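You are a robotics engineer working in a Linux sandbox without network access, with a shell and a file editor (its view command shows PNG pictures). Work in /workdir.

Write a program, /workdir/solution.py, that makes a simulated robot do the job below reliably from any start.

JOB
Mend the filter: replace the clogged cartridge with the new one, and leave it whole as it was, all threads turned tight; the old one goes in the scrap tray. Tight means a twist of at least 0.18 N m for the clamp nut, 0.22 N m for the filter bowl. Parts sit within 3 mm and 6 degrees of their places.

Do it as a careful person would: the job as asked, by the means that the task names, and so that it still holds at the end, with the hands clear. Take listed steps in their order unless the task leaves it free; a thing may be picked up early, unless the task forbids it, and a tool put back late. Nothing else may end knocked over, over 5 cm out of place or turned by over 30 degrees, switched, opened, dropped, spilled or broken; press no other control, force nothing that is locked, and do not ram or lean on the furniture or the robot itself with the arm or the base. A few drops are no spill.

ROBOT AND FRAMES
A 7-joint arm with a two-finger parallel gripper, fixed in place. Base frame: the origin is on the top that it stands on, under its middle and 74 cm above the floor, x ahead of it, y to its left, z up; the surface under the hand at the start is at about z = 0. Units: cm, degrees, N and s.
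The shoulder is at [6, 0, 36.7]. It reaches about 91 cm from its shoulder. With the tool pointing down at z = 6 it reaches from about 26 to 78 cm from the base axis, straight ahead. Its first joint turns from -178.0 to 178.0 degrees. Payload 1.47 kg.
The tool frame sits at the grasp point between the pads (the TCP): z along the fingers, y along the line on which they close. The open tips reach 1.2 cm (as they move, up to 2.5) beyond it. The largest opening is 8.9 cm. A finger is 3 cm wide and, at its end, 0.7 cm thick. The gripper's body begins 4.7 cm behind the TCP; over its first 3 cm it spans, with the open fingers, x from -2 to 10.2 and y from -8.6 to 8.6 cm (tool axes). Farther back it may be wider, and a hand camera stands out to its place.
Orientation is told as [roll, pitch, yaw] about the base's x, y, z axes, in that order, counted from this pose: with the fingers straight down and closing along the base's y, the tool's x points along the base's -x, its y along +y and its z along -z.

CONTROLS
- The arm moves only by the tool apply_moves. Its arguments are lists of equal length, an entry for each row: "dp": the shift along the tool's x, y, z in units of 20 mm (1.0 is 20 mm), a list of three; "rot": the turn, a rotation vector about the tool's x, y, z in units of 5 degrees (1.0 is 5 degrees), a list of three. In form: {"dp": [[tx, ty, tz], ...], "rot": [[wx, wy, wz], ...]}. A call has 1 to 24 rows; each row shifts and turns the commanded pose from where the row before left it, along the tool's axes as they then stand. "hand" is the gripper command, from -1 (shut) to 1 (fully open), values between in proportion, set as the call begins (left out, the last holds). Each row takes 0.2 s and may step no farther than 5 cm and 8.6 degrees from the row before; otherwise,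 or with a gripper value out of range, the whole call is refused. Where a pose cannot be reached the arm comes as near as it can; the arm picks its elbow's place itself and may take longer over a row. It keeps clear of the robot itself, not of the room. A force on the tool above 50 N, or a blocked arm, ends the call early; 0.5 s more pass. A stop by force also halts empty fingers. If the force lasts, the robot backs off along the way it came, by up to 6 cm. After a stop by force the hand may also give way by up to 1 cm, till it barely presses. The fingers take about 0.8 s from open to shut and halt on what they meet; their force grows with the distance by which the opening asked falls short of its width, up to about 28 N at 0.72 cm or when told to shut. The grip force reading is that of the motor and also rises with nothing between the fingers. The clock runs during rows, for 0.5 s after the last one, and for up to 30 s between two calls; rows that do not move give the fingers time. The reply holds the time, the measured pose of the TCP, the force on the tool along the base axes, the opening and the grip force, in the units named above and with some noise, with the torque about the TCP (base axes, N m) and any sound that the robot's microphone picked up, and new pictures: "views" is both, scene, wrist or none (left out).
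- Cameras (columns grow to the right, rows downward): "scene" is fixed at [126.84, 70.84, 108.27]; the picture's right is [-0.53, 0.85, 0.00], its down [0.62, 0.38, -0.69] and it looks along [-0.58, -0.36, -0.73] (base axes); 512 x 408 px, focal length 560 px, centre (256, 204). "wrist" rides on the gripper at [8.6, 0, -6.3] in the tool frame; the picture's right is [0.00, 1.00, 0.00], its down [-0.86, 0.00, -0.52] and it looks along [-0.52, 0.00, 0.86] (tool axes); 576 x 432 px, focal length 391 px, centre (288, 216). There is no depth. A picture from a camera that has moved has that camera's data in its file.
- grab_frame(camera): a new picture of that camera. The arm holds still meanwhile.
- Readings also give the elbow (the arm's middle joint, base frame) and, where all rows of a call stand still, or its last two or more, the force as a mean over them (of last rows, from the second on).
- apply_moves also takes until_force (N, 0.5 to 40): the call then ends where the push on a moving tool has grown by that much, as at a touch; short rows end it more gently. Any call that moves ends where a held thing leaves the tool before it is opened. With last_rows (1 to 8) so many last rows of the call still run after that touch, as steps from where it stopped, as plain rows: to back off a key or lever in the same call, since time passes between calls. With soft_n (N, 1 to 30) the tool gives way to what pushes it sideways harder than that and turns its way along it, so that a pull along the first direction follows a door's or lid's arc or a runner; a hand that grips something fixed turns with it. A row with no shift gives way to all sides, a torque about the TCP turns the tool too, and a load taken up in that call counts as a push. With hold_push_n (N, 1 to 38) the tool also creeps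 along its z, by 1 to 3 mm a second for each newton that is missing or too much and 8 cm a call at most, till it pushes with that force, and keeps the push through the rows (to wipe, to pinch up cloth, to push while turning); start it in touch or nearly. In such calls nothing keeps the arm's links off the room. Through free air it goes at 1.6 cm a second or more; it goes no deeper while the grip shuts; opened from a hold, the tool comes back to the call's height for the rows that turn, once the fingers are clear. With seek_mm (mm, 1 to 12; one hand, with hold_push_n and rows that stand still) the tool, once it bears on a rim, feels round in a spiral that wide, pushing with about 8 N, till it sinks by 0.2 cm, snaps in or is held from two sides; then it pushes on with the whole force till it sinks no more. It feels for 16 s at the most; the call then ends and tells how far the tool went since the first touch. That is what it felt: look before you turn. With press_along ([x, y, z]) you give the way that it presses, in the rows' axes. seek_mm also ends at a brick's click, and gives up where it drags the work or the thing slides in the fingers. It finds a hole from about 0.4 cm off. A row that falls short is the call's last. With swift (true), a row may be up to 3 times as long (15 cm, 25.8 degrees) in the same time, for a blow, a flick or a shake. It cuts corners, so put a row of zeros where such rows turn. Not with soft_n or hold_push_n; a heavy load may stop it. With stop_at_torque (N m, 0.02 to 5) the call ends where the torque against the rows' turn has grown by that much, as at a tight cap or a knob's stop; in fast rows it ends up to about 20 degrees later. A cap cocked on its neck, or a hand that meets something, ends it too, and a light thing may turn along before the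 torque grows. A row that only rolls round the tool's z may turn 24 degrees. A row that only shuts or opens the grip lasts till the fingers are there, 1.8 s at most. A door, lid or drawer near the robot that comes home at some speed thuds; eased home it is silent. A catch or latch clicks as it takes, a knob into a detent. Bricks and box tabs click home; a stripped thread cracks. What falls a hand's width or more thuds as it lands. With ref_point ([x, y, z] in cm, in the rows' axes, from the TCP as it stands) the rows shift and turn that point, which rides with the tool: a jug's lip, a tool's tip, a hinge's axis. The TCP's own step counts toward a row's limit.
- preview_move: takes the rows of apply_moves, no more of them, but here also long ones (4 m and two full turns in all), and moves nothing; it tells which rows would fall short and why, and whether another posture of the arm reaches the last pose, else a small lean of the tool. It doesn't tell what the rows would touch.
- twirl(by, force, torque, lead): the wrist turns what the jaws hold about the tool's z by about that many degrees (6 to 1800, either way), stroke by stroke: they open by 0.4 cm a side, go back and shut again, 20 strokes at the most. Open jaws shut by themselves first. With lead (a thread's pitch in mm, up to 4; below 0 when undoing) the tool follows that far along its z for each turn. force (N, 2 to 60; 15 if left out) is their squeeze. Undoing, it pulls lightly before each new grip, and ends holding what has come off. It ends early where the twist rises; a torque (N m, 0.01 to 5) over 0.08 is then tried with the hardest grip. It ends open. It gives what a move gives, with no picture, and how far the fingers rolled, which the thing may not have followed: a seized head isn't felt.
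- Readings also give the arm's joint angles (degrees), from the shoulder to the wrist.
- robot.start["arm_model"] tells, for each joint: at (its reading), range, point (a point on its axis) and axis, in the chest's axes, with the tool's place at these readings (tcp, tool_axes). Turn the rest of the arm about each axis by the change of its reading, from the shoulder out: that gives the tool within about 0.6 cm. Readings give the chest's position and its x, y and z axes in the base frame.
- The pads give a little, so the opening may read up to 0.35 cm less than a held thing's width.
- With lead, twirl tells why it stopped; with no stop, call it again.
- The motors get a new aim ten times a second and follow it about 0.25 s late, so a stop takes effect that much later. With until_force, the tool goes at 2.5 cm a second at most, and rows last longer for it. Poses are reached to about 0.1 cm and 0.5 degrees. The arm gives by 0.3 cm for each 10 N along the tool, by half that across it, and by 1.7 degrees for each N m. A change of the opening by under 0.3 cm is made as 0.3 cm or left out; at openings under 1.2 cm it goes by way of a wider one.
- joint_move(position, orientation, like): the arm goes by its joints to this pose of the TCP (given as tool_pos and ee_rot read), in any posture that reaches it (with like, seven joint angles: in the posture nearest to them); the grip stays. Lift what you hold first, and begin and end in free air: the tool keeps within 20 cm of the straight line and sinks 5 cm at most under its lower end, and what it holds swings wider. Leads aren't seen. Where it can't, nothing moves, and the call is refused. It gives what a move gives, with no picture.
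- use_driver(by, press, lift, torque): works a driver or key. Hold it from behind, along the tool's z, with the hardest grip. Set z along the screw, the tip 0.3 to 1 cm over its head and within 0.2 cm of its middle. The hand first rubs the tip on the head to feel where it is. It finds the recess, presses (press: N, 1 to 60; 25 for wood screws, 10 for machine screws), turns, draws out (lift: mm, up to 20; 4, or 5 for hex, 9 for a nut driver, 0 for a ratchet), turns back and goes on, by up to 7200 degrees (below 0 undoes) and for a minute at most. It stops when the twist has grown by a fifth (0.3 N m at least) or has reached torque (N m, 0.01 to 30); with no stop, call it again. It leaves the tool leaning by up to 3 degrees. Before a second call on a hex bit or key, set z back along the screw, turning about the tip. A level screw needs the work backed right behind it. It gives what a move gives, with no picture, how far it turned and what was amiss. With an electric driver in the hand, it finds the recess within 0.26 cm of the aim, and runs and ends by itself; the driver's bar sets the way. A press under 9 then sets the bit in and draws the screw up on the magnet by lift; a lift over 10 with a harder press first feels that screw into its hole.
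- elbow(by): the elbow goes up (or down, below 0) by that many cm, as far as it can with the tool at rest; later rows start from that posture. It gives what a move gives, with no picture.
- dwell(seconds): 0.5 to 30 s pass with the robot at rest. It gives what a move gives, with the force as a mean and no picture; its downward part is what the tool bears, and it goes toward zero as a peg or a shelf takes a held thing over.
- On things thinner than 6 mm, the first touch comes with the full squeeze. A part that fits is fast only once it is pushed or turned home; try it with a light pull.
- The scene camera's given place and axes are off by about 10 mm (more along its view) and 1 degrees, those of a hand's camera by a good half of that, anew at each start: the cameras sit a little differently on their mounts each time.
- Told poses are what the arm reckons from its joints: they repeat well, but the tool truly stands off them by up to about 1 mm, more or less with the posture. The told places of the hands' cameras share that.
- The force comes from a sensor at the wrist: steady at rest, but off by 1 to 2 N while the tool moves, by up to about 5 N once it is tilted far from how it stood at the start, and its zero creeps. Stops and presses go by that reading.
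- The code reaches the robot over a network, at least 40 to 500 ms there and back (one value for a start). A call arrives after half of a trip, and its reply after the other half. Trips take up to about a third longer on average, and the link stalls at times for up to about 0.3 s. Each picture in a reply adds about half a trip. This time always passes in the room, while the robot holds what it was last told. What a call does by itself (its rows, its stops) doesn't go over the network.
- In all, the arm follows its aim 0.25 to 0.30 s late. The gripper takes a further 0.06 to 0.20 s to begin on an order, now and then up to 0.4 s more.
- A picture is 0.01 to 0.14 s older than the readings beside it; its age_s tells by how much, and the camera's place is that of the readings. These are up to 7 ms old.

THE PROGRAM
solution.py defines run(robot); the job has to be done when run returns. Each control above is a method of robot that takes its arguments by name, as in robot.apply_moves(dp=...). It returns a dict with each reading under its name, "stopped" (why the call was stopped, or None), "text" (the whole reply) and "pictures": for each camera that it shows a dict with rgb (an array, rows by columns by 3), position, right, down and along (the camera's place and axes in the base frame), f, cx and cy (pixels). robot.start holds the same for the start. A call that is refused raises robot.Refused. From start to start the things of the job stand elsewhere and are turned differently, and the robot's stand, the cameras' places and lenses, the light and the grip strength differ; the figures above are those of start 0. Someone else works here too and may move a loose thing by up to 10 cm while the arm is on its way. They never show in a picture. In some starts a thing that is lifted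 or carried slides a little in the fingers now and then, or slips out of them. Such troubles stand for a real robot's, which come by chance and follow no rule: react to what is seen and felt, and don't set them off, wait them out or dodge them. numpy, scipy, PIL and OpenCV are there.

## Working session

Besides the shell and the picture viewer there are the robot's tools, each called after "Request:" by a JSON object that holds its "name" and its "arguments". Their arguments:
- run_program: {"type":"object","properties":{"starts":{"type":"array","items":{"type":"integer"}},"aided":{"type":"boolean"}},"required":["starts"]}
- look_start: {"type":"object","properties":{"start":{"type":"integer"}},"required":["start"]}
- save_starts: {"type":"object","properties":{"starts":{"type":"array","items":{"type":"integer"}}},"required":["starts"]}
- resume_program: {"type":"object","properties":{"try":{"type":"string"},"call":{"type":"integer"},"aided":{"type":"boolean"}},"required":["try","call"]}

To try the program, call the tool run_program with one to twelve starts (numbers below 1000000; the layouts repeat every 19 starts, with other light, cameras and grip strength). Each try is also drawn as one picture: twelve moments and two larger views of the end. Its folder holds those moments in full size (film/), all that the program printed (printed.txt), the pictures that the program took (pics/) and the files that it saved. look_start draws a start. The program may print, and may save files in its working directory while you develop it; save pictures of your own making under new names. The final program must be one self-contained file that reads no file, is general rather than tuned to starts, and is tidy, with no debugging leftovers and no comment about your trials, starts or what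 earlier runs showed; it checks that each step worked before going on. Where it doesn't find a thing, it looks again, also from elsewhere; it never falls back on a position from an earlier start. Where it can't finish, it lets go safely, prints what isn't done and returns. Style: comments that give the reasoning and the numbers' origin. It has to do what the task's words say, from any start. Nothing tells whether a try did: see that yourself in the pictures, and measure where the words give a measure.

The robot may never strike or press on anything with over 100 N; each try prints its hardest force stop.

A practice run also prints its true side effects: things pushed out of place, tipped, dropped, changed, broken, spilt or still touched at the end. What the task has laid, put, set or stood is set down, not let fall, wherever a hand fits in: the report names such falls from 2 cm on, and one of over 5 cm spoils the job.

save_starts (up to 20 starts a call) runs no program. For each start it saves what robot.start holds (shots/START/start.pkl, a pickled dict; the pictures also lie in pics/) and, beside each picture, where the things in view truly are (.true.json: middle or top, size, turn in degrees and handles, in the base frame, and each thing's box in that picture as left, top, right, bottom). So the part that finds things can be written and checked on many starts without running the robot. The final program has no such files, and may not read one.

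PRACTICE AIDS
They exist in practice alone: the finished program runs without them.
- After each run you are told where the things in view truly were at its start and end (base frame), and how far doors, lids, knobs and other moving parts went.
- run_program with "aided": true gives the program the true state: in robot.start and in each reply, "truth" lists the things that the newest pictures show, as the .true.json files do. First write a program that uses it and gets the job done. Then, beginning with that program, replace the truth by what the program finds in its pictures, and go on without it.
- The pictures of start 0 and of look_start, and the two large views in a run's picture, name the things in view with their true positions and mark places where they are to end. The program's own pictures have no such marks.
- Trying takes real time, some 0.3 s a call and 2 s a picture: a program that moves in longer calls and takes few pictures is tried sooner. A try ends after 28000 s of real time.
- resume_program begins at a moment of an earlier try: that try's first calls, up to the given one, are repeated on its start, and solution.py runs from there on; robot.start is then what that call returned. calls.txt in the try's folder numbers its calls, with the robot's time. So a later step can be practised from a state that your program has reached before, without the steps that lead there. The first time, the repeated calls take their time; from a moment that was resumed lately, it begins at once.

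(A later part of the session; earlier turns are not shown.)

View /tmp/s0.png

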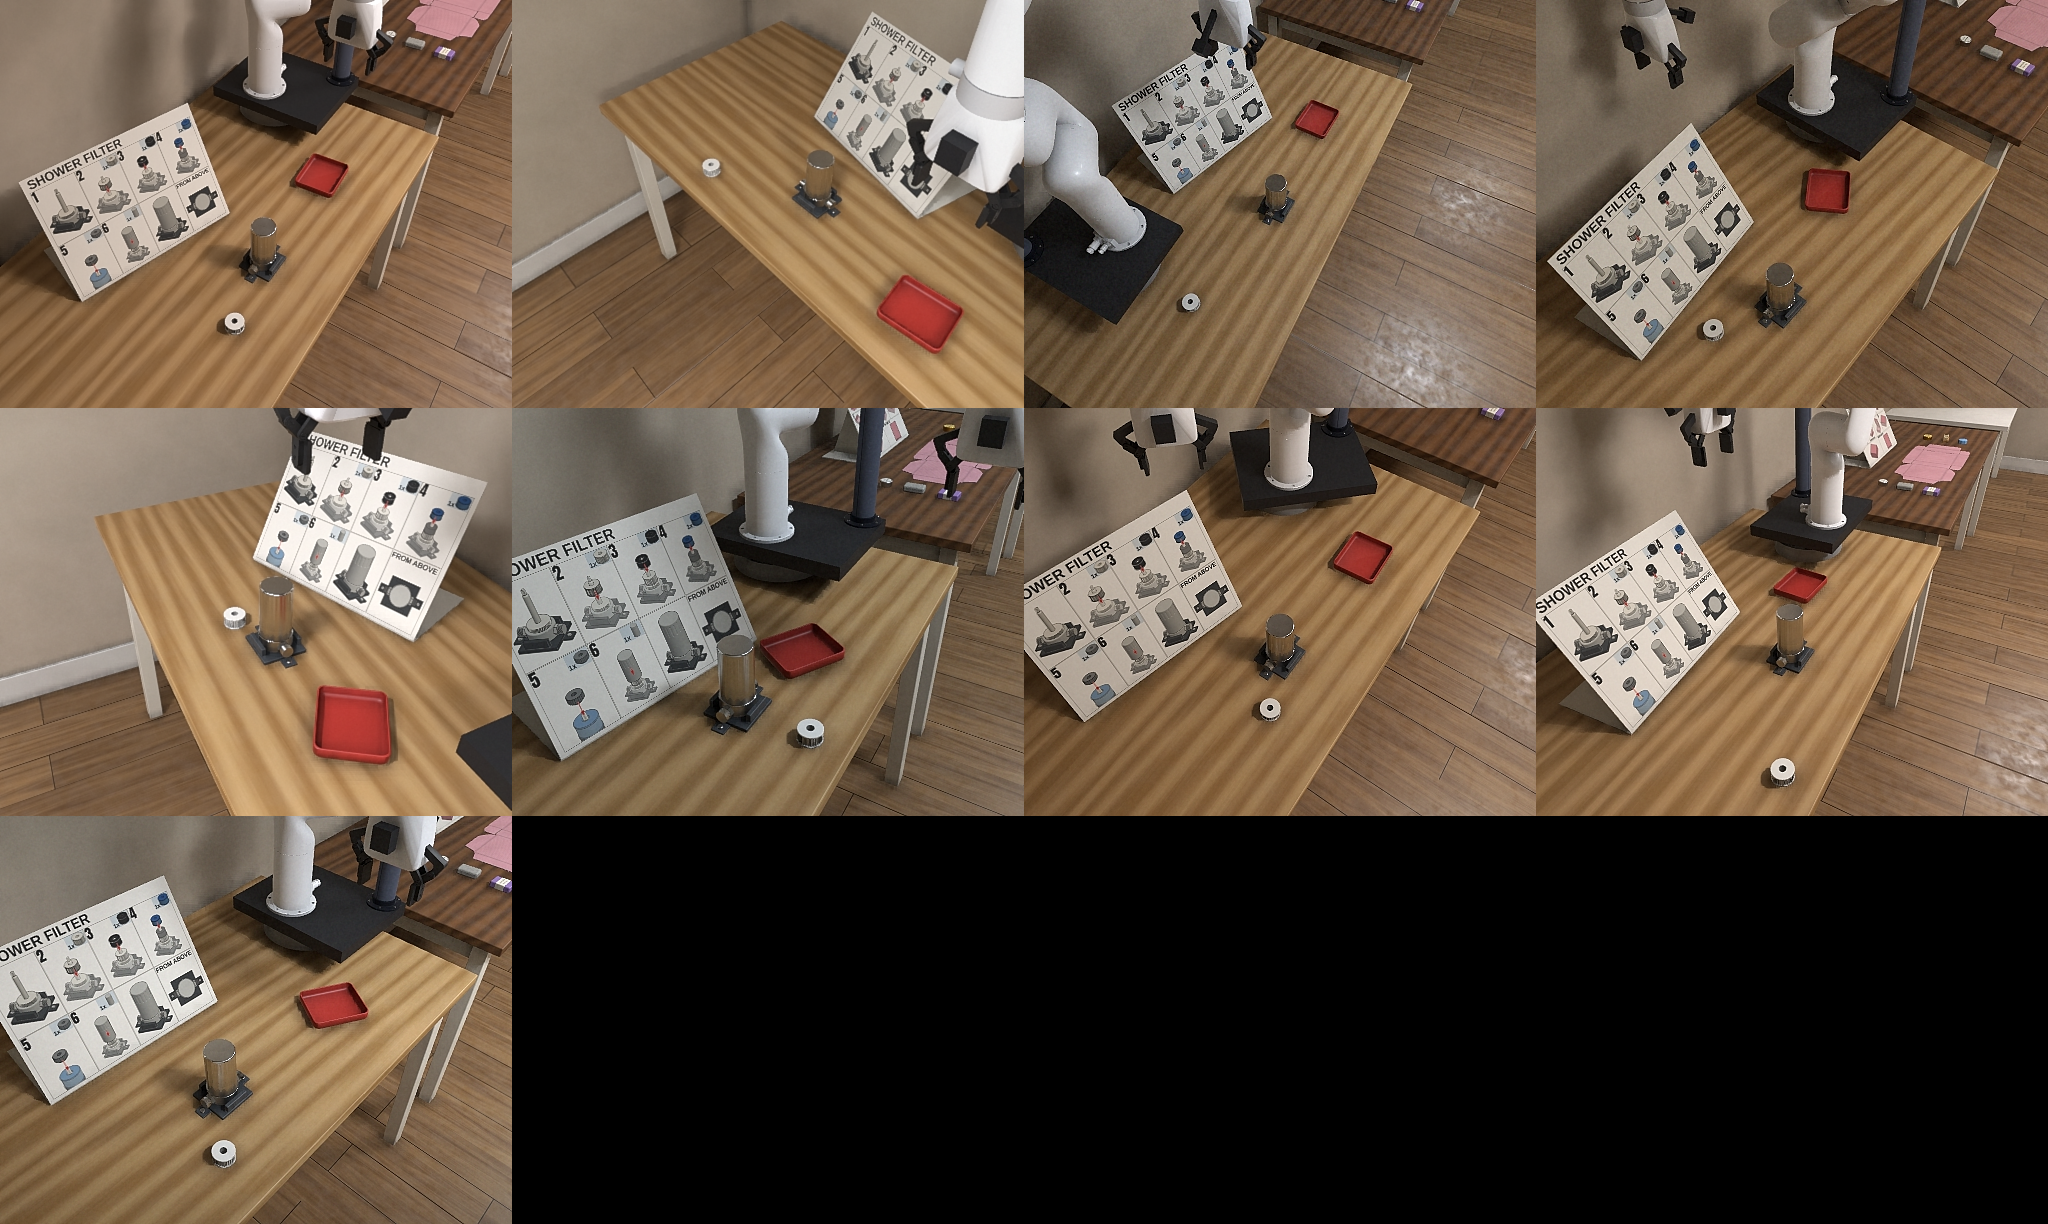

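View /tmp/s1.png

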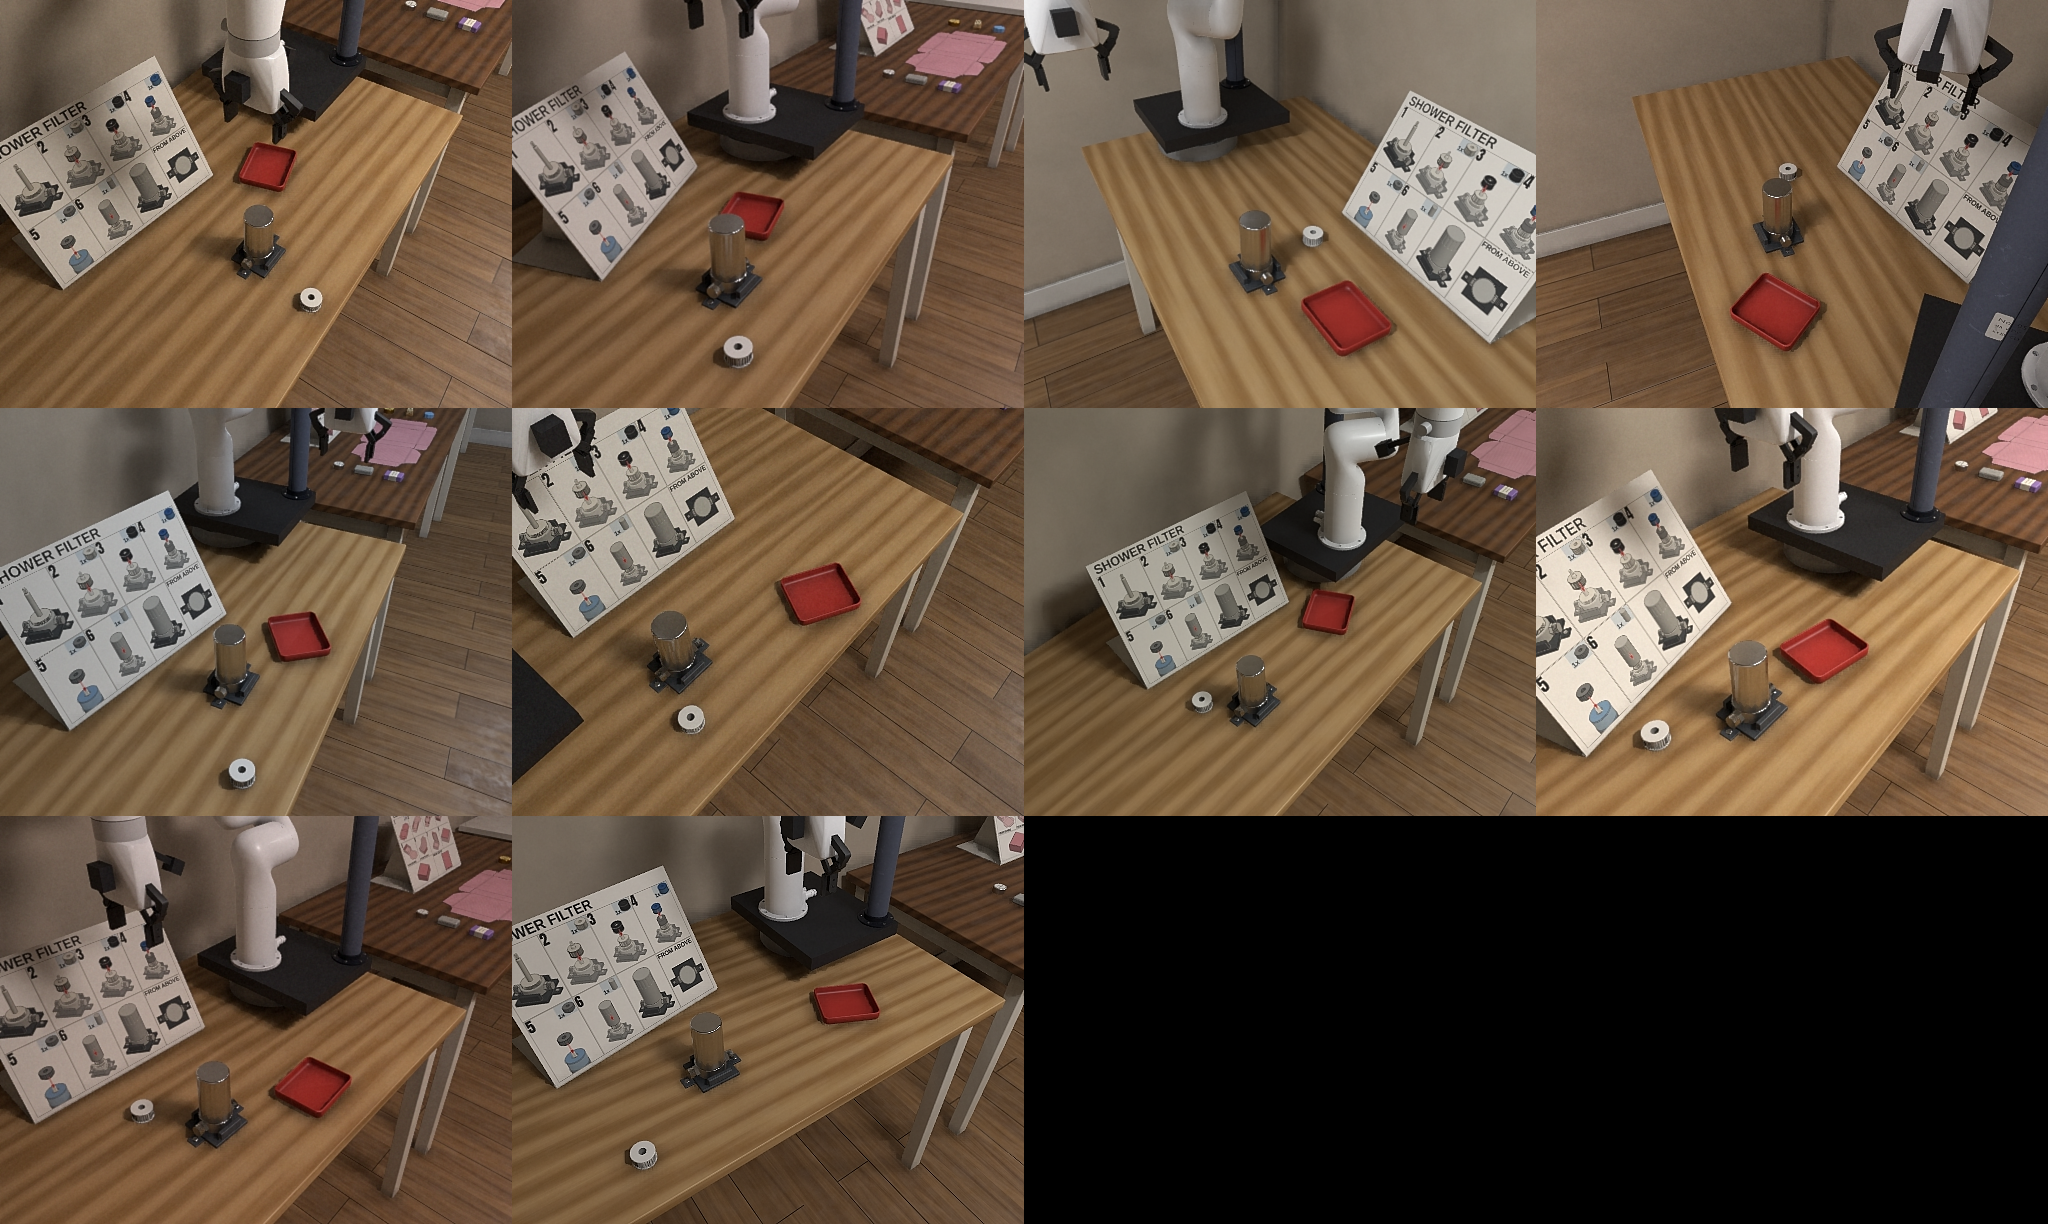

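View /tmp/w0.png

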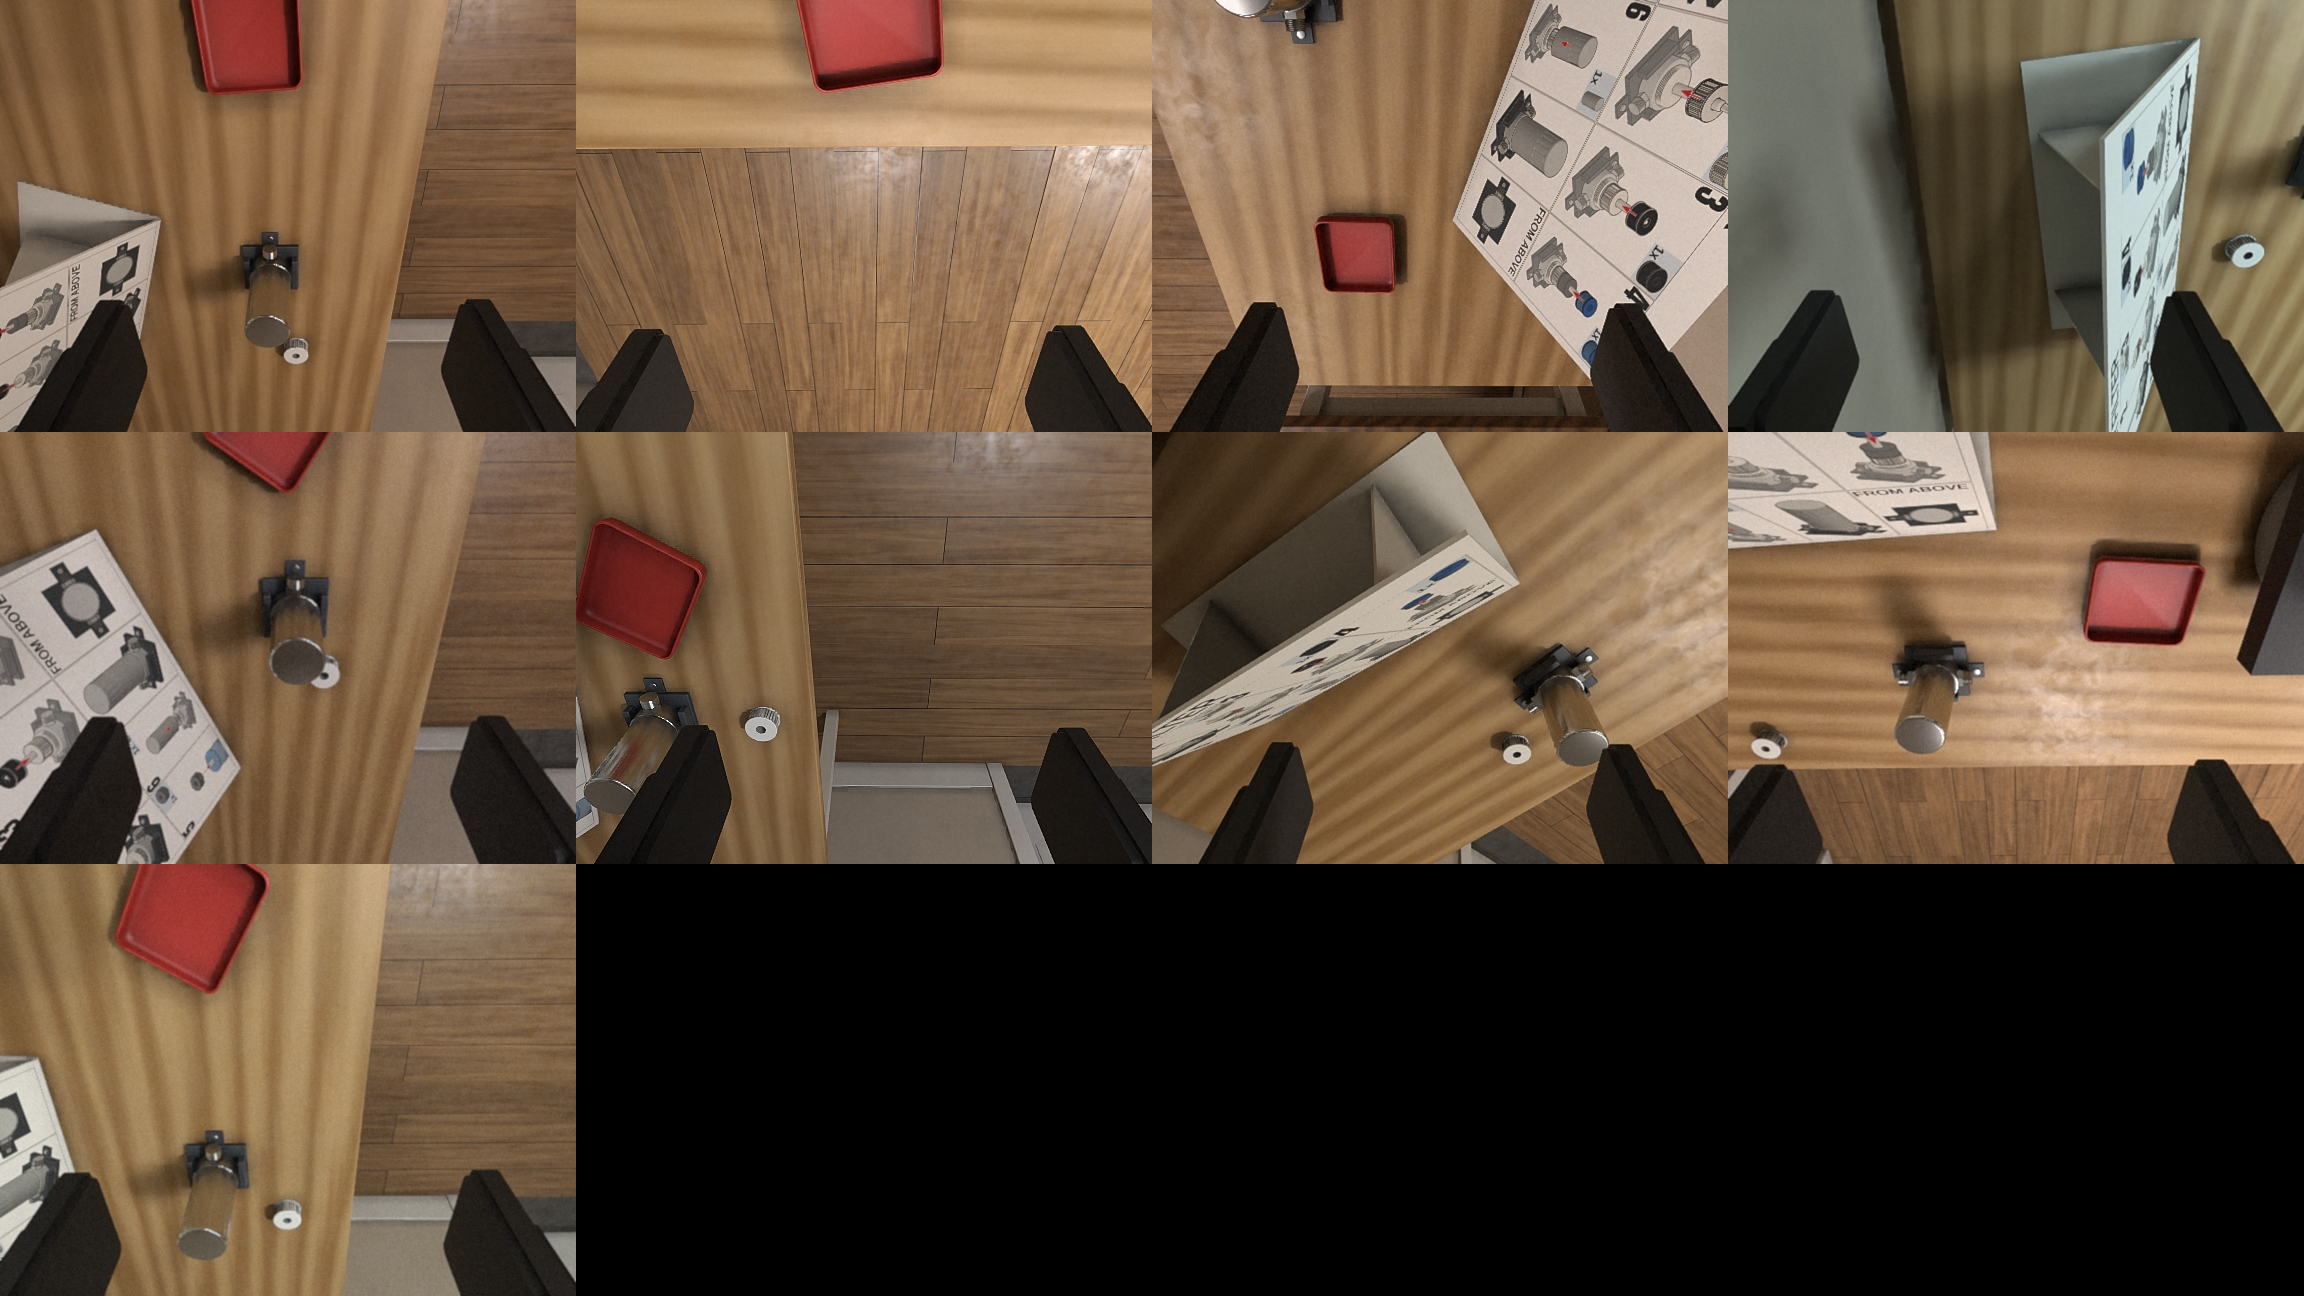

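```bash
cd /workdir; python3 -c "
import pickle,json,numpy as np
for i in range(19):
    s=pickle.load(open(f'shots/{i}/start.pkl','rb'))
    p=s['pictures']
    print(i,s['tool_pos'],s['ee_rot'],s['joint angles'],s['chest position'],p['scene']['position'],p['scene']['f'],p['wrist']['f'],p['wrist']['rgb'].shape,p['scene']['rgb'].shape)
print(p['wrist'].keys(), type(p['wrist']['position']))
from scipy.spatial.transform import Rotation as Ro
for i in range(19):
    s=pickle.load(open(f'shots/{i}/start.pkl','rb'))
    R=np.array(s['arm_model']['tool_axes']).T
    w=s['pictures']['wrist']
    print(i,np.round(R.T@(np.array(w['position'])-s['tool_pos']),2),np.round(R.T@w['right'],3),np.round(R.T@w['along'],3),w['cx'],w['cy'])
"
```

```text
0 [25.78, 32.6, 40.77] [0.1, -0.1, 0.1] [49.7, -19.3, 7.6, 123.0, 2.6, 76.0, -123.8] [0.0, 0.01, 36.7] [126.84  70.84 108.27] 560.5 390.8 (432, 576, 3) (408, 512, 3)
1 [41.45, -12.35, 37.06] [0.0, 0.0, 0.0] [-41.6, -21.0, 19.5, 129.3, 7.3, 70.7, 154.3] [-0.0, -0.02, 36.69] [85.51  2.42 83.6 ] 469.6 390.8 (432, 576, 3) (408, 512, 3)
2 [44.16, -13.98, 41.24] [-0.1, 0.0, 0.2] [-49.5, -16.0, 25.6, 117.6, 7.0, 76.9, 153.5] [0.0, 0.01, 36.7] [-10.99 -54.35  95.57] 371.3 390.8 (432, 576, 3) (408, 512, 3)
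3 [45.24, -9.92, 39.12] [0.1, 0.0, -0.2] [-100.2, -46.8, 61.8, 118.2, 40.0, 88.9, 131.0] [0.0, -0.02, 36.7] [100.71  69.06 113.  ] 560.5 390.8 (432, 576, 3) (408, 512, 3)
4 [36.33, 28.67, 39.96] [0.0, 0.0, 0.0] [39.8, -12.0, 3.2, 117.7, 0.7, 74.2, -137.2] [-0.0, 0.01, 36.7] [-14.61  63.2   61.44] 519.8 390.8 (432, 576, 3) (408, 512, 3)
5 [23.33, 47.33, 33.89] [0.1, 0.0, -0.1] [64.5, 6.1, 5.6, 107.7, -0.6, 66.2, -109.6] [-0.0, 0.0, 36.7] [107.94  59.75  65.38] 559.1 390.8 (432, 576, 3) (408, 512, 3)
6 [30.36, -26.19, 37.5] [0.0, 0.0, 0.0] [-52.6, -23.4, 4.7, 131.8, 2.0, 71.6, 131.1] [0.0, -0.02, 36.69] [101.16 -19.53  93.54] 479.1 390.8 (432, 576, 3) (408, 512, 3)
7 [-3.51, -39.62, 40.55] [0.1, -0.1, 0.0] [-109.1, -13.9, 5.0, 118.5, 1.3, 75.5, 75.4] [0.01, 0.01, 36.69] [  53.46 -113.75   68.9 ] 433.1 390.8 (432, 576, 3) (408, 512, 3)
8 [23.39, 34.47, 36.06] [-0.1, 0.0, 0.1] [54.9, -17.4, 7.6, 128.9, 2.3, 68.4, -118.8] [0.01, 0.01, 36.69] [95.36 70.74 80.4 ] 512.2 390.8 (432, 576, 3) (408, 512, 3)
9 [46.46, 26.3, 32.03] [0.0, 0.0, -0.1] [23.8, 2.9, 9.4, 114.7, -0.5, 62.4, -146.5] [-0.01, 0.01, 36.7] [100.04  63.49  87.07] 508.5 390.8 (432, 576, 3) (408, 512, 3)
10 [36.22, 15.07, 39.92] [0.0, 0.0, 0.0] [62.7, -32.2, -28.3, 130.7, -14.9, 78.8, -138.8] [0.01, -0.0, 36.71] [105.73  66.81  62.78] 535.6 390.8 (432, 576, 3) (408, 512, 3)
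11 [32.28, -31.11, 36.31] [0.0, 0.0, 0.1] [-56.0, -13.2, 5.6, 124.7, 1.4, 68.4, 128.9] [-0.01, 0.01, 36.7] [119.54 -40.19  68.27] 498.6 390.8 (432, 576, 3) (408, 512, 3)
12 [23.22, 28.54, 40.02] [0.0, 0.0, 0.1] [51.4, -28.7, 6.0, 131.6, 2.9, 77.0, -124.1] [0.01, 0.02, 36.69] [-36.48  25.15  73.21] 476.2 390.8 (432, 576, 3) (408, 512, 3)
13 [11.61, 35.53, 32.54] [-0.1, 0.0, -0.1] [69.4, -21.4, 10.6, 138.1, 4.3, 63.1, -102.7] [0.01, 0.0, 36.69] [112.13  62.1   70.42] 484.3 390.8 (432, 576, 3) (408, 512, 3)
14 [-2.88, 39.2, 32.75] [0.1, 0.0, 0.0] [97.1, -12.9, 5.4, 130.5, 1.3, 62.3, -78.4] [0.0, 0.02, 36.7] [56.07 16.29 83.05] 518.7 390.8 (432, 576, 3) (408, 512, 3)
15 [35.04, -17.59, 40.78] [0.0, 0.0, -0.1] [-38.4, -27.4, 5.8, 129.5, 2.7, 77.8, 146.2] [0.01, -0.01, 36.69] [  73.32 -101.02   98.59] 560.5 390.8 (432, 576, 3) (408, 512, 3)
16 [36.99, 12.88, 35.52] [0.0, 0.0, 0.0] [68.0, -35.6, -37.2, 137.3, -21.5, 73.6, -137.3] [0.0, 0.02, 36.68] [91.64 59.97 67.05] 535.2 390.8 (432, 576, 3) (408, 512, 3)
17 [45.45, 8.7, 35.04] [0.0, 0.0, 0.1] [93.2, -41.4, -64.3, 124.6, -37.5, 79.1, -136.0] [0.01, 0.01, 36.69] [89.92 72.82 71.82] 500.6 390.8 (432, 576, 3) (408, 512, 3)
18 [21.48, 28.41, 34.55] [-0.1, 0.0, 0.1] [54.5, -29.8, 6.0, 141.4, 3.1, 68.3, -121.6] [-0.01, -0.0, 36.71] [73.29 90.48 75.42] 484.1 390.8 (432, 576, 3) (408, 512, 3)
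dict_keys(['position', 'right', 'down', 'along', 'f', 'cx', 'cy', 'age_s', 'rgb']) <class 'numpy.ndarray'>
0 [ 8.69 -0.   -6.31] [0.001 1.    0.001] [-0.517 -0.     0.856] 288.0 216.0
1 [ 8.57 -0.04 -6.34] [-0.     1.    -0.001] [-0.517  0.     0.856] 288.0 216.0
2 [ 8.62 -0.06 -6.35] [-0.002  1.     0.002] [-0.517 -0.002  0.856] 288.0 216.0
3 [ 8.63  0.04 -6.32] [ 0.     1.    -0.002] [-0.516  0.002  0.857] 288.0 216.0
4 [ 8.65 -0.02 -6.32] [-0.001  1.     0.   ] [-0.516 -0.001  0.856] 288.0 216.0
5 [ 8.59 -0.03 -6.33] [-0.     1.    -0.001] [-0.517  0.001  0.856] 288.0 216.0
6 [ 8.6  -0.06 -6.38] [0.001 1.    0.   ] [-0.517  0.     0.856] 288.0 216.0
7 [ 8.67  0.02 -6.35] [0.001 1.    0.   ] [-0.517  0.     0.856] 288.0 216.0
8 [ 8.57  0.06 -6.38] [ 0.001  1.    -0.001] [-0.517  0.001  0.856] 288.0 216.0
9 [ 8.57  0.02 -6.34] [0.    1.    0.001] [-0.516 -0.001  0.856] 288.0 216.0
10 [ 8.61  0.01 -6.35] [-0.001  1.    -0.   ] [-0.516 -0.     0.856] 288.0 216.0
11 [ 8.67 -0.01 -6.35] [0.    1.    0.001] [-0.516 -0.001  0.857] 288.0 216.0
12 [ 8.66  0.01 -6.36] [ 0.  1. -0.] [-0.517  0.     0.856] 288.0 216.0
13 [ 8.55  0.01 -6.33] [-0.001  1.    -0.001] [-0.516  0.     0.857] 288.0 216.0
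14 [ 8.57  0.   -6.33] [-0.002  1.    -0.001] [-0.517  0.     0.856] 288.0 216.0
15 [ 8.62 -0.04 -6.33] [-0.  1. -0.] [-0.518  0.     0.855] 288.0 216.0
16 [ 8.66  0.03 -6.34] [ 0.001  1.    -0.   ] [-0.517  0.001  0.856] 288.0 216.0
17 [ 8.63  0.05 -6.32] [ 0.001  1.    -0.002] [-0.518  0.002  0.855] 288.0 216.0
18 [ 8.54 -0.06 -6.23] [0.001 1.    0.002] [-0.517 -0.001  0.856] 288.0 216.0
```

```bash
mkdir -p /workdir/dev; cd /workdir; cat > dev/xlib.py <<'EOF'
import numpy as np, json, pickle
from scipy.spatial.transform import Rotation as Ro
R0=np.diag([-1.,1.,-1.])
def rot_of(rpy): return Ro.from_euler('xyz',rpy,degrees=True).as_matrix()@R0
def down(yaw): return rot_of([0,0,yaw])
class X:
    def __init__(s,robot):
        s.r=robot; s.last=robot.start; s.sync(); s.log=[]
    def sync(s):
        s.p=np.array(s.last['tool_pos'],float); s.R=rot_of(s.last['ee_rot'])
    def note(s,o,tag=''):
        s.last=o
        print(tag,'|',o['text'].replace('\n','; ').split('; elbow')[0], '| stopped',o['stopped'])
        rest=[l for l in o['text'].split('\n') if not l.startswith(('time','tool_pos','ee_rot','contact_f','wrist_t','gripper_w','grasp_f','joint a','elbow','chest'))]
        if rest: print('    >>',rest)
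        if o.get('pictures'):
            s.log.append({k:v for k,v in o.items()})
        return o
    def go(s,p=None,R=None,step=4.0,tag='',pad=0,**kw):
        p=s.p if p is None else np.array(p,float); R=s.R if R is None else R
        rv=Ro.from_matrix(s.R.T@R).as_rotvec(degrees=True)
        n=int(max(1,np.ceil(np.linalg.norm(p-s.p)/step),np.ceil(np.linalg.norm(rv)/8.0)))
        dp=[];ro=[];Rc=s.R.copy();d=(p-s.p)/n;dR=Ro.from_rotvec(rv/n,degrees=True).as_matrix()
        for i in range(n):
            dp.append((Rc.T@d/2).tolist());ro.append((rv/n/5).tolist());Rc=Rc@dR
        for i in range(pad): dp.append([0,0,0]);ro.append([0,0,0])
        views=kw.pop('views',None)
        for i in range(0,len(dp),24):
            k=dict(kw)
            if views and i+24>=len(dp): k['views']=views
            o=s.r.apply_moves(dp=dp[i:i+24],rot=ro[i:i+24],**k); s.note(o,tag)
            if o['stopped']:
                s.sync(); return o
        s.p=p;s.R=R
        return o
    def hand(s,w,n=5,**kw):
        return s.note(s.r.apply_moves(dp=[[0,0,0]]*n,rot=[[0,0,0]]*n,hand=w,**kw),'hand')
    def truth(s,o=None):
        for t in (o or s.last).get('truth',[]): print('   T',t)
    def save(s):
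        pickle.dump(s.log,open('log.pkl','wb'))
EOF
cat > dev/e1.py <<'EOF'
def run(robot):
    x=X(robot); x.truth()
    T={t['name']:t for t in robot.start['truth']}
    c=np.array(T['filter bowl']['centre'])
    x.go([c[0],c[1],30],down(-60),views='wrist')
    x.go([c[0],c[1],22],down(-150),views='wrist')
    print(x.last.keys())
    x.go([c[0],c[1],12],views='both')
    x.hand(-1,views='wrist')
    for i in range(3):
        o=x.note(robot.twirl(by=-720,force=30,lead=-3),'twirl'); x.sync()
        print(o.keys())
        x.go(views='both'); x.truth()
        if o['gripper_width']<6: break
    x.save()
EOF
cat dev/xlib.py dev/e1.py > solution.py
```

```text
(no output)
```

Request:
{"name": "run_program", "arguments": {"starts": [0], "aided": true}}

```text
start 0: the program ran to its end; ended at 105 s after 8 calls; force stops 0; side effects: sf bowl is still touched; picture: runs/002_start0/film.png
truly, at the start (base frame, cm): new cartridge middle [73.0, 33.3, 1.2], turned 83.0 degrees; filter bowl middle [55.0, 29.5, 8.4], turned 180.0 degrees; scrap top [21.7, 28.1, 0.4], turned -176.0 degrees; scrap tray middle [21.7, 28.1, 1.1], turned -176.0 degrees
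truly, at the end (base frame, cm): new cartridge middle [73.0, 33.3, 1.2], turned 83.0 degrees; filter bowl middle [55.0, 29.5, 9.5], turned -170.0 degrees; scrap top [21.7, 28.1, 0.4], turned -176.0 degrees; leaflet middle [63.1, -1.5, 13.3], turned 162.0 degrees; scrap tray middle [21.7, 28.1, 1.1], turned -176.0 degrees
 grasp_force: 0.0; joint angles: [0.3, 41.1, 35.3, 102.7, -31.9, 45.9, -158.2] | stopped None
    >> ['mean force: [0.02, 0.38, -0.28]', "joints allow a turn about the tool's z of: [360.0, -30.0]"]
   T {'name': 'new cartridge', 'centre': [73.0, 33.3, 1.2], 'size': [4.2, 4.2, 2.3], 'yaw': 83.0, 'tilt': 0, 'foot_top_z': [0.0, 2.3]}
   T {'name': 'filter bowl', 'centre': [55.0, 29.5, 8.8], 'size': [5.8, 5.8, 9.9], 'yaw': -180.0, 'tilt': 0, 'foot_top_z': [3.8, 13.7]}
   T {'name': 'scrap', 'top': [21.7, 28.1, 0.4], 'size': [12.4, 10.4], 'yaw': -176.0}
   T {'name': 'leaflet', 'centre': [63.1, -1.5, 13.3], 'size': [42.0, 19.3, 26.5], 'yaw': 162.0, 'tilt': 0, 'foot_top_z': [0.0, 26.5]}
   T {'name': 'scrap tray', 'centre': [21.7, 28.1, 1.1], 'size': [13.0, 11.0, 2.2], 'yaw': -176.0, 'tilt': 0, 'foot_top_z': [0.0, 2.2]}
twirl | time: 104.1; tool_pos: [55.04, 29.59, 13.35]; ee_rot: [0.3, -0.5, 40.0]; contact_force: [-0.2, 0.7, -0.9]; wrist_torque: [-0.09, -0.04, 0.0]; gripper_width: 5.77; grasp_force: 27.3; joint angles: [-4.3, 42.7, 41.1, 102.0, -35.7, 48.7, -166.5] | stopped it has come off its thread and is still held
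    >> ['fingers rolled: -370.0', 'strokes: 3', 'stopped: it has come off its thread and is still held']
dict_keys(['stopped', 'text', 'time', 'tool_pos', 'ee_rot', 'contact_force', 'wrist_torque', 'gripper_width', 'grasp_force', 'joint angles', 'elbow', 'chest position', 'chest axes', 'fingers rolled', 'strokes', 'truth', 'pictures'])
 | time: 105.0; tool_pos: [55.06, 29.57, 13.32]; ee_rot: [0.3, -0.5, 40.0]; contact_force: [-0.2, 0.5, -1.0]; mean force: [-0.18, 0.51, -1.17]; wrist_torque: [-0.06, -0.03, -0.01]; gripper_width: 5.77; grasp_force: 27.9; joint angles: [-4.3, 42.7, 41.1, 102.0, -35.7, 48.7, -166.5] | stopped None
    >> ['mean force: [-0.18, 0.51, -1.17]', "joints allow a turn about the tool's z of: [360.0, -20.0]"]
   T {'name': 'new cartridge', 'centre': [73.0, 33.3, 1.2], 'size': [4.2, 4.2, 2.3], 'yaw': 83.0, 'tilt': 0, 'foot_top_z': [0.0, 2.3]}
   T {'name': 'filter bowl', 'centre': [55.0, 29.5, 9.5], 'size': [5.8, 5.8, 9.9], 'yaw': -170.0, 'tilt': 0, 'foot_top_z': [4.5, 14.4]}
   T {'name': 'scrap', 'top': [21.7, 28.1, 0.4], 'size': [12.4, 10.4], 'yaw': -176.0}
   T {'name': 'leaflet', 'centre': [63.1, -1.5, 13.3], 'size': [42.0, 19.3, 26.5], 'yaw': 162.0, 'tilt': 0, 'foot_top_z': [0.0, 26.5]}
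   T {'name': 'scrap tray', 'centre': [21.7, 28.1, 1.1], 'size': [13.0, 11.0, 2.2], 'yaw': -176.0, 'tilt': 0, 'foot_top_z': [0.0, 2.2]}
```

```bash
cd /workdir; ls runs/002_start0 runs/002_start0/pics; cat runs/002_start0/calls.txt; grep -v '   T ' runs/002_start0/printed.txt
```

```text
runs/002_start0:
calls.txt
film
film.png
log.pkl
pics
printed.txt
solution.py

runs/002_start0/pics:
000_scene.json
000_scene.png
000_wrist.json
000_wrist.png
001_wrist.json
001_wrist.png
002_wrist.json
002_wrist.png
004_scene.json
004_scene.png
004_wrist.json
004_wrist.png
005_wrist.json
005_wrist.png
008_scene.json
008_scene.png
008_wrist.json
008_wrist.png
011_scene.json
011_scene.png
011_wrist.json
011_wrist.png
1 3.0 s apply_moves
2 6.2 s apply_moves
3 8.3 s apply_moves
4 10.8 s apply_moves
5 71.5 s twirl
6 72.3 s apply_moves
7 104.1 s twirl
8 105.0 s apply_moves
 | time: 3.0; tool_pos: [54.95, 29.57, 30.06]; ee_rot: [0.0, 0.0, -59.8]; contact_force: [0.1, 0.4, 0.4]; wrist_torque: [-0.06, 0.01, -0.01]; gripper_width: 8.87; grasp_force: 0.1; joint angles: [34.0, 20.8, -3.4, 94.3, 1.4, 64.9, -90.0] | stopped None
    >> ["joints allow a turn about the tool's z of: [300.0, -90.0]"]
 | time: 6.2; tool_pos: [54.89, 29.56, 21.99]; ee_rot: [-0.2, 0.0, -150.0]; contact_force: [0.2, 0.4, 0.0]; wrist_torque: [-0.06, 0.03, 0.0]; gripper_width: 8.87; grasp_force: 0.1; joint angles: [45.6, 26.6, -16.8, 100.7, 9.4, 54.0, -5.1] | stopped None
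    >> ["joints allow a turn about the tool's z of: [210.0, -180.0]"]
dict_keys(['stopped', 'text', 'time', 'tool_pos', 'ee_rot', 'contact_force', 'wrist_torque', 'gripper_width', 'grasp_force', 'joint angles', 'elbow', "joints allow a turn about the tool's z of", 'chest position', 'chest axes', 'truth', 'pictures'])
 | time: 8.3; tool_pos: [55.07, 29.52, 11.99]; ee_rot: [-0.2, -0.1, -150.0]; contact_force: [0.3, 0.2, -0.1]; wrist_torque: [-0.03, 0.04, 0.0]; gripper_width: 8.87; grasp_force: 0.1; joint angles: [43.2, 36.6, -13.6, 103.1, 12.4, 41.8, -7.1] | stopped None
    >> ["joints allow a turn about the tool's z of: [210.0, -210.0]"]
hand | time: 10.8; tool_pos: [55.02, 29.58, 12.03]; ee_rot: [-0.2, -0.1, -149.9]; contact_force: [-0.6, 0.1, -0.1]; mean force: [-0.2, 0.35, 0.23]; wrist_torque: [0.01, -0.09, 0.0]; gripper_width: 5.77; grasp_force: 27.8; joint angles: [43.2, 36.6, -13.5, 103.1, 12.4, 41.8, -7.2] | stopped None
    >> ['mean force: [-0.2, 0.35, 0.23]', "joints allow a turn about the tool's z of: [210.0, -210.0]"]
twirl | time: 71.5; tool_pos: [55.0, 29.59, 12.57]; ee_rot: [-0.1, -0.7, 29.7]; contact_force: [-0.1, 0.3, -0.2]; mean force: [-0.01, 0.31, -0.27]; wrist_torque: [-0.05, 0.0, -0.01]; gripper_width: 7.19; grasp_force: 0.1; joint angles: [0.3, 41.1, 35.3, 102.7, -31.9, 45.9, -158.2] | stopped None
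    >> ['mean force: [-0.01, 0.31, -0.27]', 'fingers rolled: -720.0', 'strokes: 6']
dict_keys(['stopped', 'text', 'time', 'tool_pos', 'ee_rot', 'contact_force', 'mean force', 'wrist_torque', 'gripper_width', 'grasp_force', 'joint angles', 'elbow', 'chest position', 'chest axes', 'fingers rolled', 'strokes', 'truth', 'pictures'])
 | time: 72.3; tool_pos: [55.0, 29.59, 12.57]; ee_rot: [-0.1, -0.7, 29.7]; contact_force: [0.2, 0.4, -0.5]; mean force: [0.02, 0.38, -0.28]; wrist_torque: [-0.06, 0.03, 0.0]; gripper_width: 7.19; grasp_force: 0.0; joint angles: [0.3, 41.1, 35.3, 102.7, -31.9, 45.9, -158.2] | stopped None
    >> ['mean force: [0.02, 0.38, -0.28]', "joints allow a turn about the tool's z of: [360.0, -30.0]"]
twirl | time: 104.1; tool_pos: [55.04, 29.59, 13.35]; ee_rot: [0.3, -0.5, 40.0]; contact_force: [-0.2, 0.7, -0.9]; wrist_torque: [-0.09, -0.04, 0.0]; gripper_width: 5.77; grasp_force: 27.3; joint angles: [-4.3, 42.7, 41.1, 102.0, -35.7, 48.7, -166.5] | stopped it has come off its thread and is still held
    >> ['fingers rolled: -370.0', 'strokes: 3', 'stopped: it has come off its thread and is still held']
dict_keys(['stopped', 'text', 'time', 'tool_pos', 'ee_rot', 'contact_force', 'wrist_torque', 'gripper_width', 'grasp_force', 'joint angles', 'elbow', 'chest position', 'chest axes', 'fingers rolled', 'strokes', 'truth', 'pictures'])
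 | time: 105.0; tool_pos: [55.06, 29.57, 13.32]; ee_rot: [0.3, -0.5, 40.0]; contact_force: [-0.2, 0.5, -1.0]; mean force: [-0.18, 0.51, -1.17]; wrist_torque: [-0.06, -0.03, -0.01]; gripper_width: 5.77; grasp_force: 27.9; joint angles: [-4.3, 42.7, 41.1, 102.0, -35.7, 48.7, -166.5] | stopped None
    >> ['mean force: [-0.18, 0.51, -1.17]', "joints allow a turn about the tool's z of: [360.0, -20.0]"]
```

View /workdir/runs/002_start0/film.png

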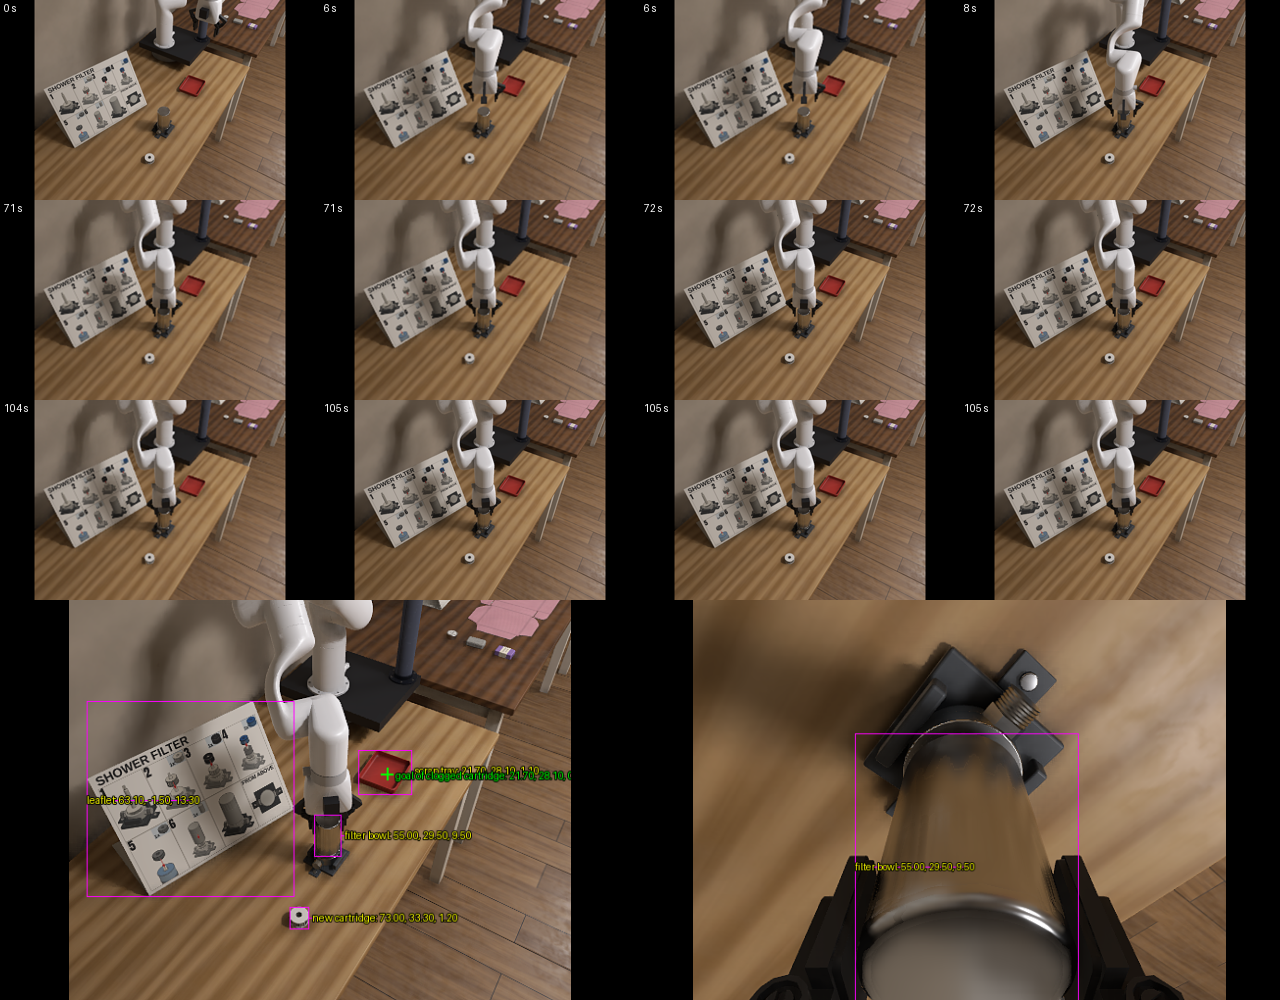

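```bash
cd /workdir; cat > dev/e2.py <<'EOF'
def run(robot):
    x=X(robot)
    c=np.array([55,29.5])
    x.go([c[0],c[1],18],down(40),step=1.5,views='wrist')
    x.go([c[0],c[1],26],step=2,views='both'); x.truth()
    x.go([42,40,26],down(-100),views='wrist')
    x.go([42,40,10],down(-100))
    x.go([42,40,8],until_force=4,step=0.3,views='wrist')
    x.hand(1)
    x.go([42,40,24],down(-100),views='wrist')
    x.go([c[0],c[1],24],down(-150),views='both'); x.truth()
    x.go([c[0],c[1],17],down(-150),views='wrist')
    d=np.array([np.cos(np.radians(30)),np.sin(np.radians(30))])
    q=c+d*6
    x.go([q[0],q[1],17],down(-150),views='wrist')
    x.go([q[0],q[1],8],down(-150),views='wrist')
    x.go([q[0],q[1],17],down(-150))
    x.go([c[0],c[1],17],down(-150))
    x.go([c[0],c[1],17],down(-90),views='wrist'); x.truth()
    x.save()
EOF
cat dev/xlib.py dev/e2.py > solution.py
```

```text
(no output)
```

Request:
{"name": "resume_program", "arguments": {"try": "002_start0", "call": 8, "aided": true}}

```text
start 0: the program ran to its end; ended at 131 s after 14 calls; force stops 0; side effects: none; picture: runs/003_start0/film.png
truly, at the start (base frame, cm): new cartridge middle [73.0, 33.3, 1.2], turned 83.0 degrees; filter bowl middle [55.0, 29.5, 8.4], turned 180.0 degrees; scrap top [21.7, 28.1, 0.4], turned -176.0 degrees; scrap tray middle [21.7, 28.1, 1.1], turned -176.0 degrees
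truly, at the end (base frame, cm): new cartridge middle [73.0, 33.3, 1.2], turned 83.0 degrees; carbon cartridge middle [55.0, 29.5, 7.8], turned 180.0 degrees; mineral cartridge middle [55.0, 29.5, 10.1], turned 180.0 degrees; clamp nut middle [55.0, 29.5, 12.0], turned 180.0 degrees; filter bowl middle [42.0, 40.0, 5.0], turned 50.0 degrees; clogged cartridge middle [55.0, 29.5, 5.6], turned 180.0 degrees; scrap top [21.7, 28.1, 0.4], turned -176.0 degrees; leaflet middle [63.1, -1.5, 13.3], turned 162.0 degrees; scrap tray middle [21.7, 28.1, 1.1], turned -176.0 degrees
00.0]"]
 | time: 126.3; tool_pos: [60.05, 32.47, 7.9]; ee_rot: [-0.3, -0.1, -149.9]; contact_force: [-0.2, 0.6, -0.7]; wrist_torque: [-0.09, -0.03, 0.0]; gripper_width: 8.87; grasp_force: 0.0; joint angles: [21.0, 51.1, 12.7, 84.8, -13.3, 45.8, 8.4] | stopped None
    >> ["joints allow a turn about the tool's z of: [200.0, -200.0]"]
 | time: 127.7; tool_pos: [60.04, 32.35, 16.87]; ee_rot: [-0.3, -0.1, -149.9]; contact_force: [0.1, 0.3, -1.0]; wrist_torque: [-0.04, 0.04, -0.01]; gripper_width: 8.87; grasp_force: 0.1; joint angles: [20.0, 41.9, 14.3, 84.8, -11.2, 54.8, 7.2] | stopped None
    >> ["joints allow a turn about the tool's z of: [190.0, -200.0]"]
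 | time: 128.9; tool_pos: [54.94, 29.4, 16.95]; ee_rot: [-0.3, 0.0, -149.9]; contact_force: [0.5, 1.0, -0.3]; wrist_torque: [-0.15, 0.06, 0.0]; gripper_width: 8.87; grasp_force: 0.0; joint angles: [17.4, 31.0, 15.3, 103.0, -10.2, 47.3, 7.5] | stopped None
    >> ["joints allow a turn about the tool's z of: [210.0, -210.0]"]
 | time: 131.3; tool_pos: [54.92, 29.45, 16.97]; ee_rot: [0.0, 0.0, -90.0]; contact_force: [-0.9, 0.1, 0.0]; wrist_torque: [-0.01, -0.13, -0.01]; gripper_width: 8.87; grasp_force: 0.0; joint angles: [8.4, 32.9, 26.0, 102.6, -18.6, 48.7, -46.9] | stopped None
    >> ["joints allow a turn about the tool's z of: [270.0, -150.0]"]
   T {'name': 'new cartridge', 'centre': [73.0, 33.3, 1.2], 'size': [4.2, 4.2, 2.3], 'yaw': 83.0, 'tilt': 0, 'foot_top_z': [0.0, 2.3]}
   T {'name': 'carbon cartridge', 'centre': [55.0, 29.5, 7.8], 'size': [4.2, 4.2, 2.3], 'yaw': 180.0, 'tilt': 0, 'foot_top_z': [6.7, 9.0]}
   T {'name': 'mineral cartridge', 'centre': [55.0, 29.5, 10.1], 'size': [4.2, 4.2, 2.3], 'yaw': 180.0, 'tilt': 0, 'foot_top_z': [9.0, 11.3]}
   T {'name': 'clamp nut', 'centre': [55.0, 29.5, 12.0], 'size': [2.8, 2.8, 1.4], 'yaw': 180.0, 'tilt': 0, 'foot_top_z': [11.3, 12.7]}
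   T {'name': 'filter bowl', 'centre': [42.0, 40.0, 5.0], 'size': [5.8, 5.8, 9.9], 'yaw': 50.0, 'tilt': 0, 'foot_top_z': [0.0, 9.9]}
   T {'name': 'clogged cartridge', 'centre': [55.0, 29.5, 5.6], 'size': [4.2, 4.2, 2.3], 'yaw': 180.0, 'tilt': 0, 'foot_top_z': [4.4, 6.7]}
   T {'name': 'scrap', 'top': [21.7, 28.1, 0.4], 'size': [12.4, 10.4], 'yaw': -176.0}
   T {'name': 'leaflet', 'centre': [63.1, -1.5, 13.3], 'size': [42.0, 19.3, 26.5], 'yaw': 162.0, 'tilt': 0, 'foot_top_z': [0.0, 26.5]}
   T {'name': 'scrap tray', 'centre': [21.7, 28.1, 1.1], 'size': [13.0, 11.0, 2.2], 'yaw': -176.0, 'tilt': 0, 'foot_top_z': [0.0, 2.2]}
```

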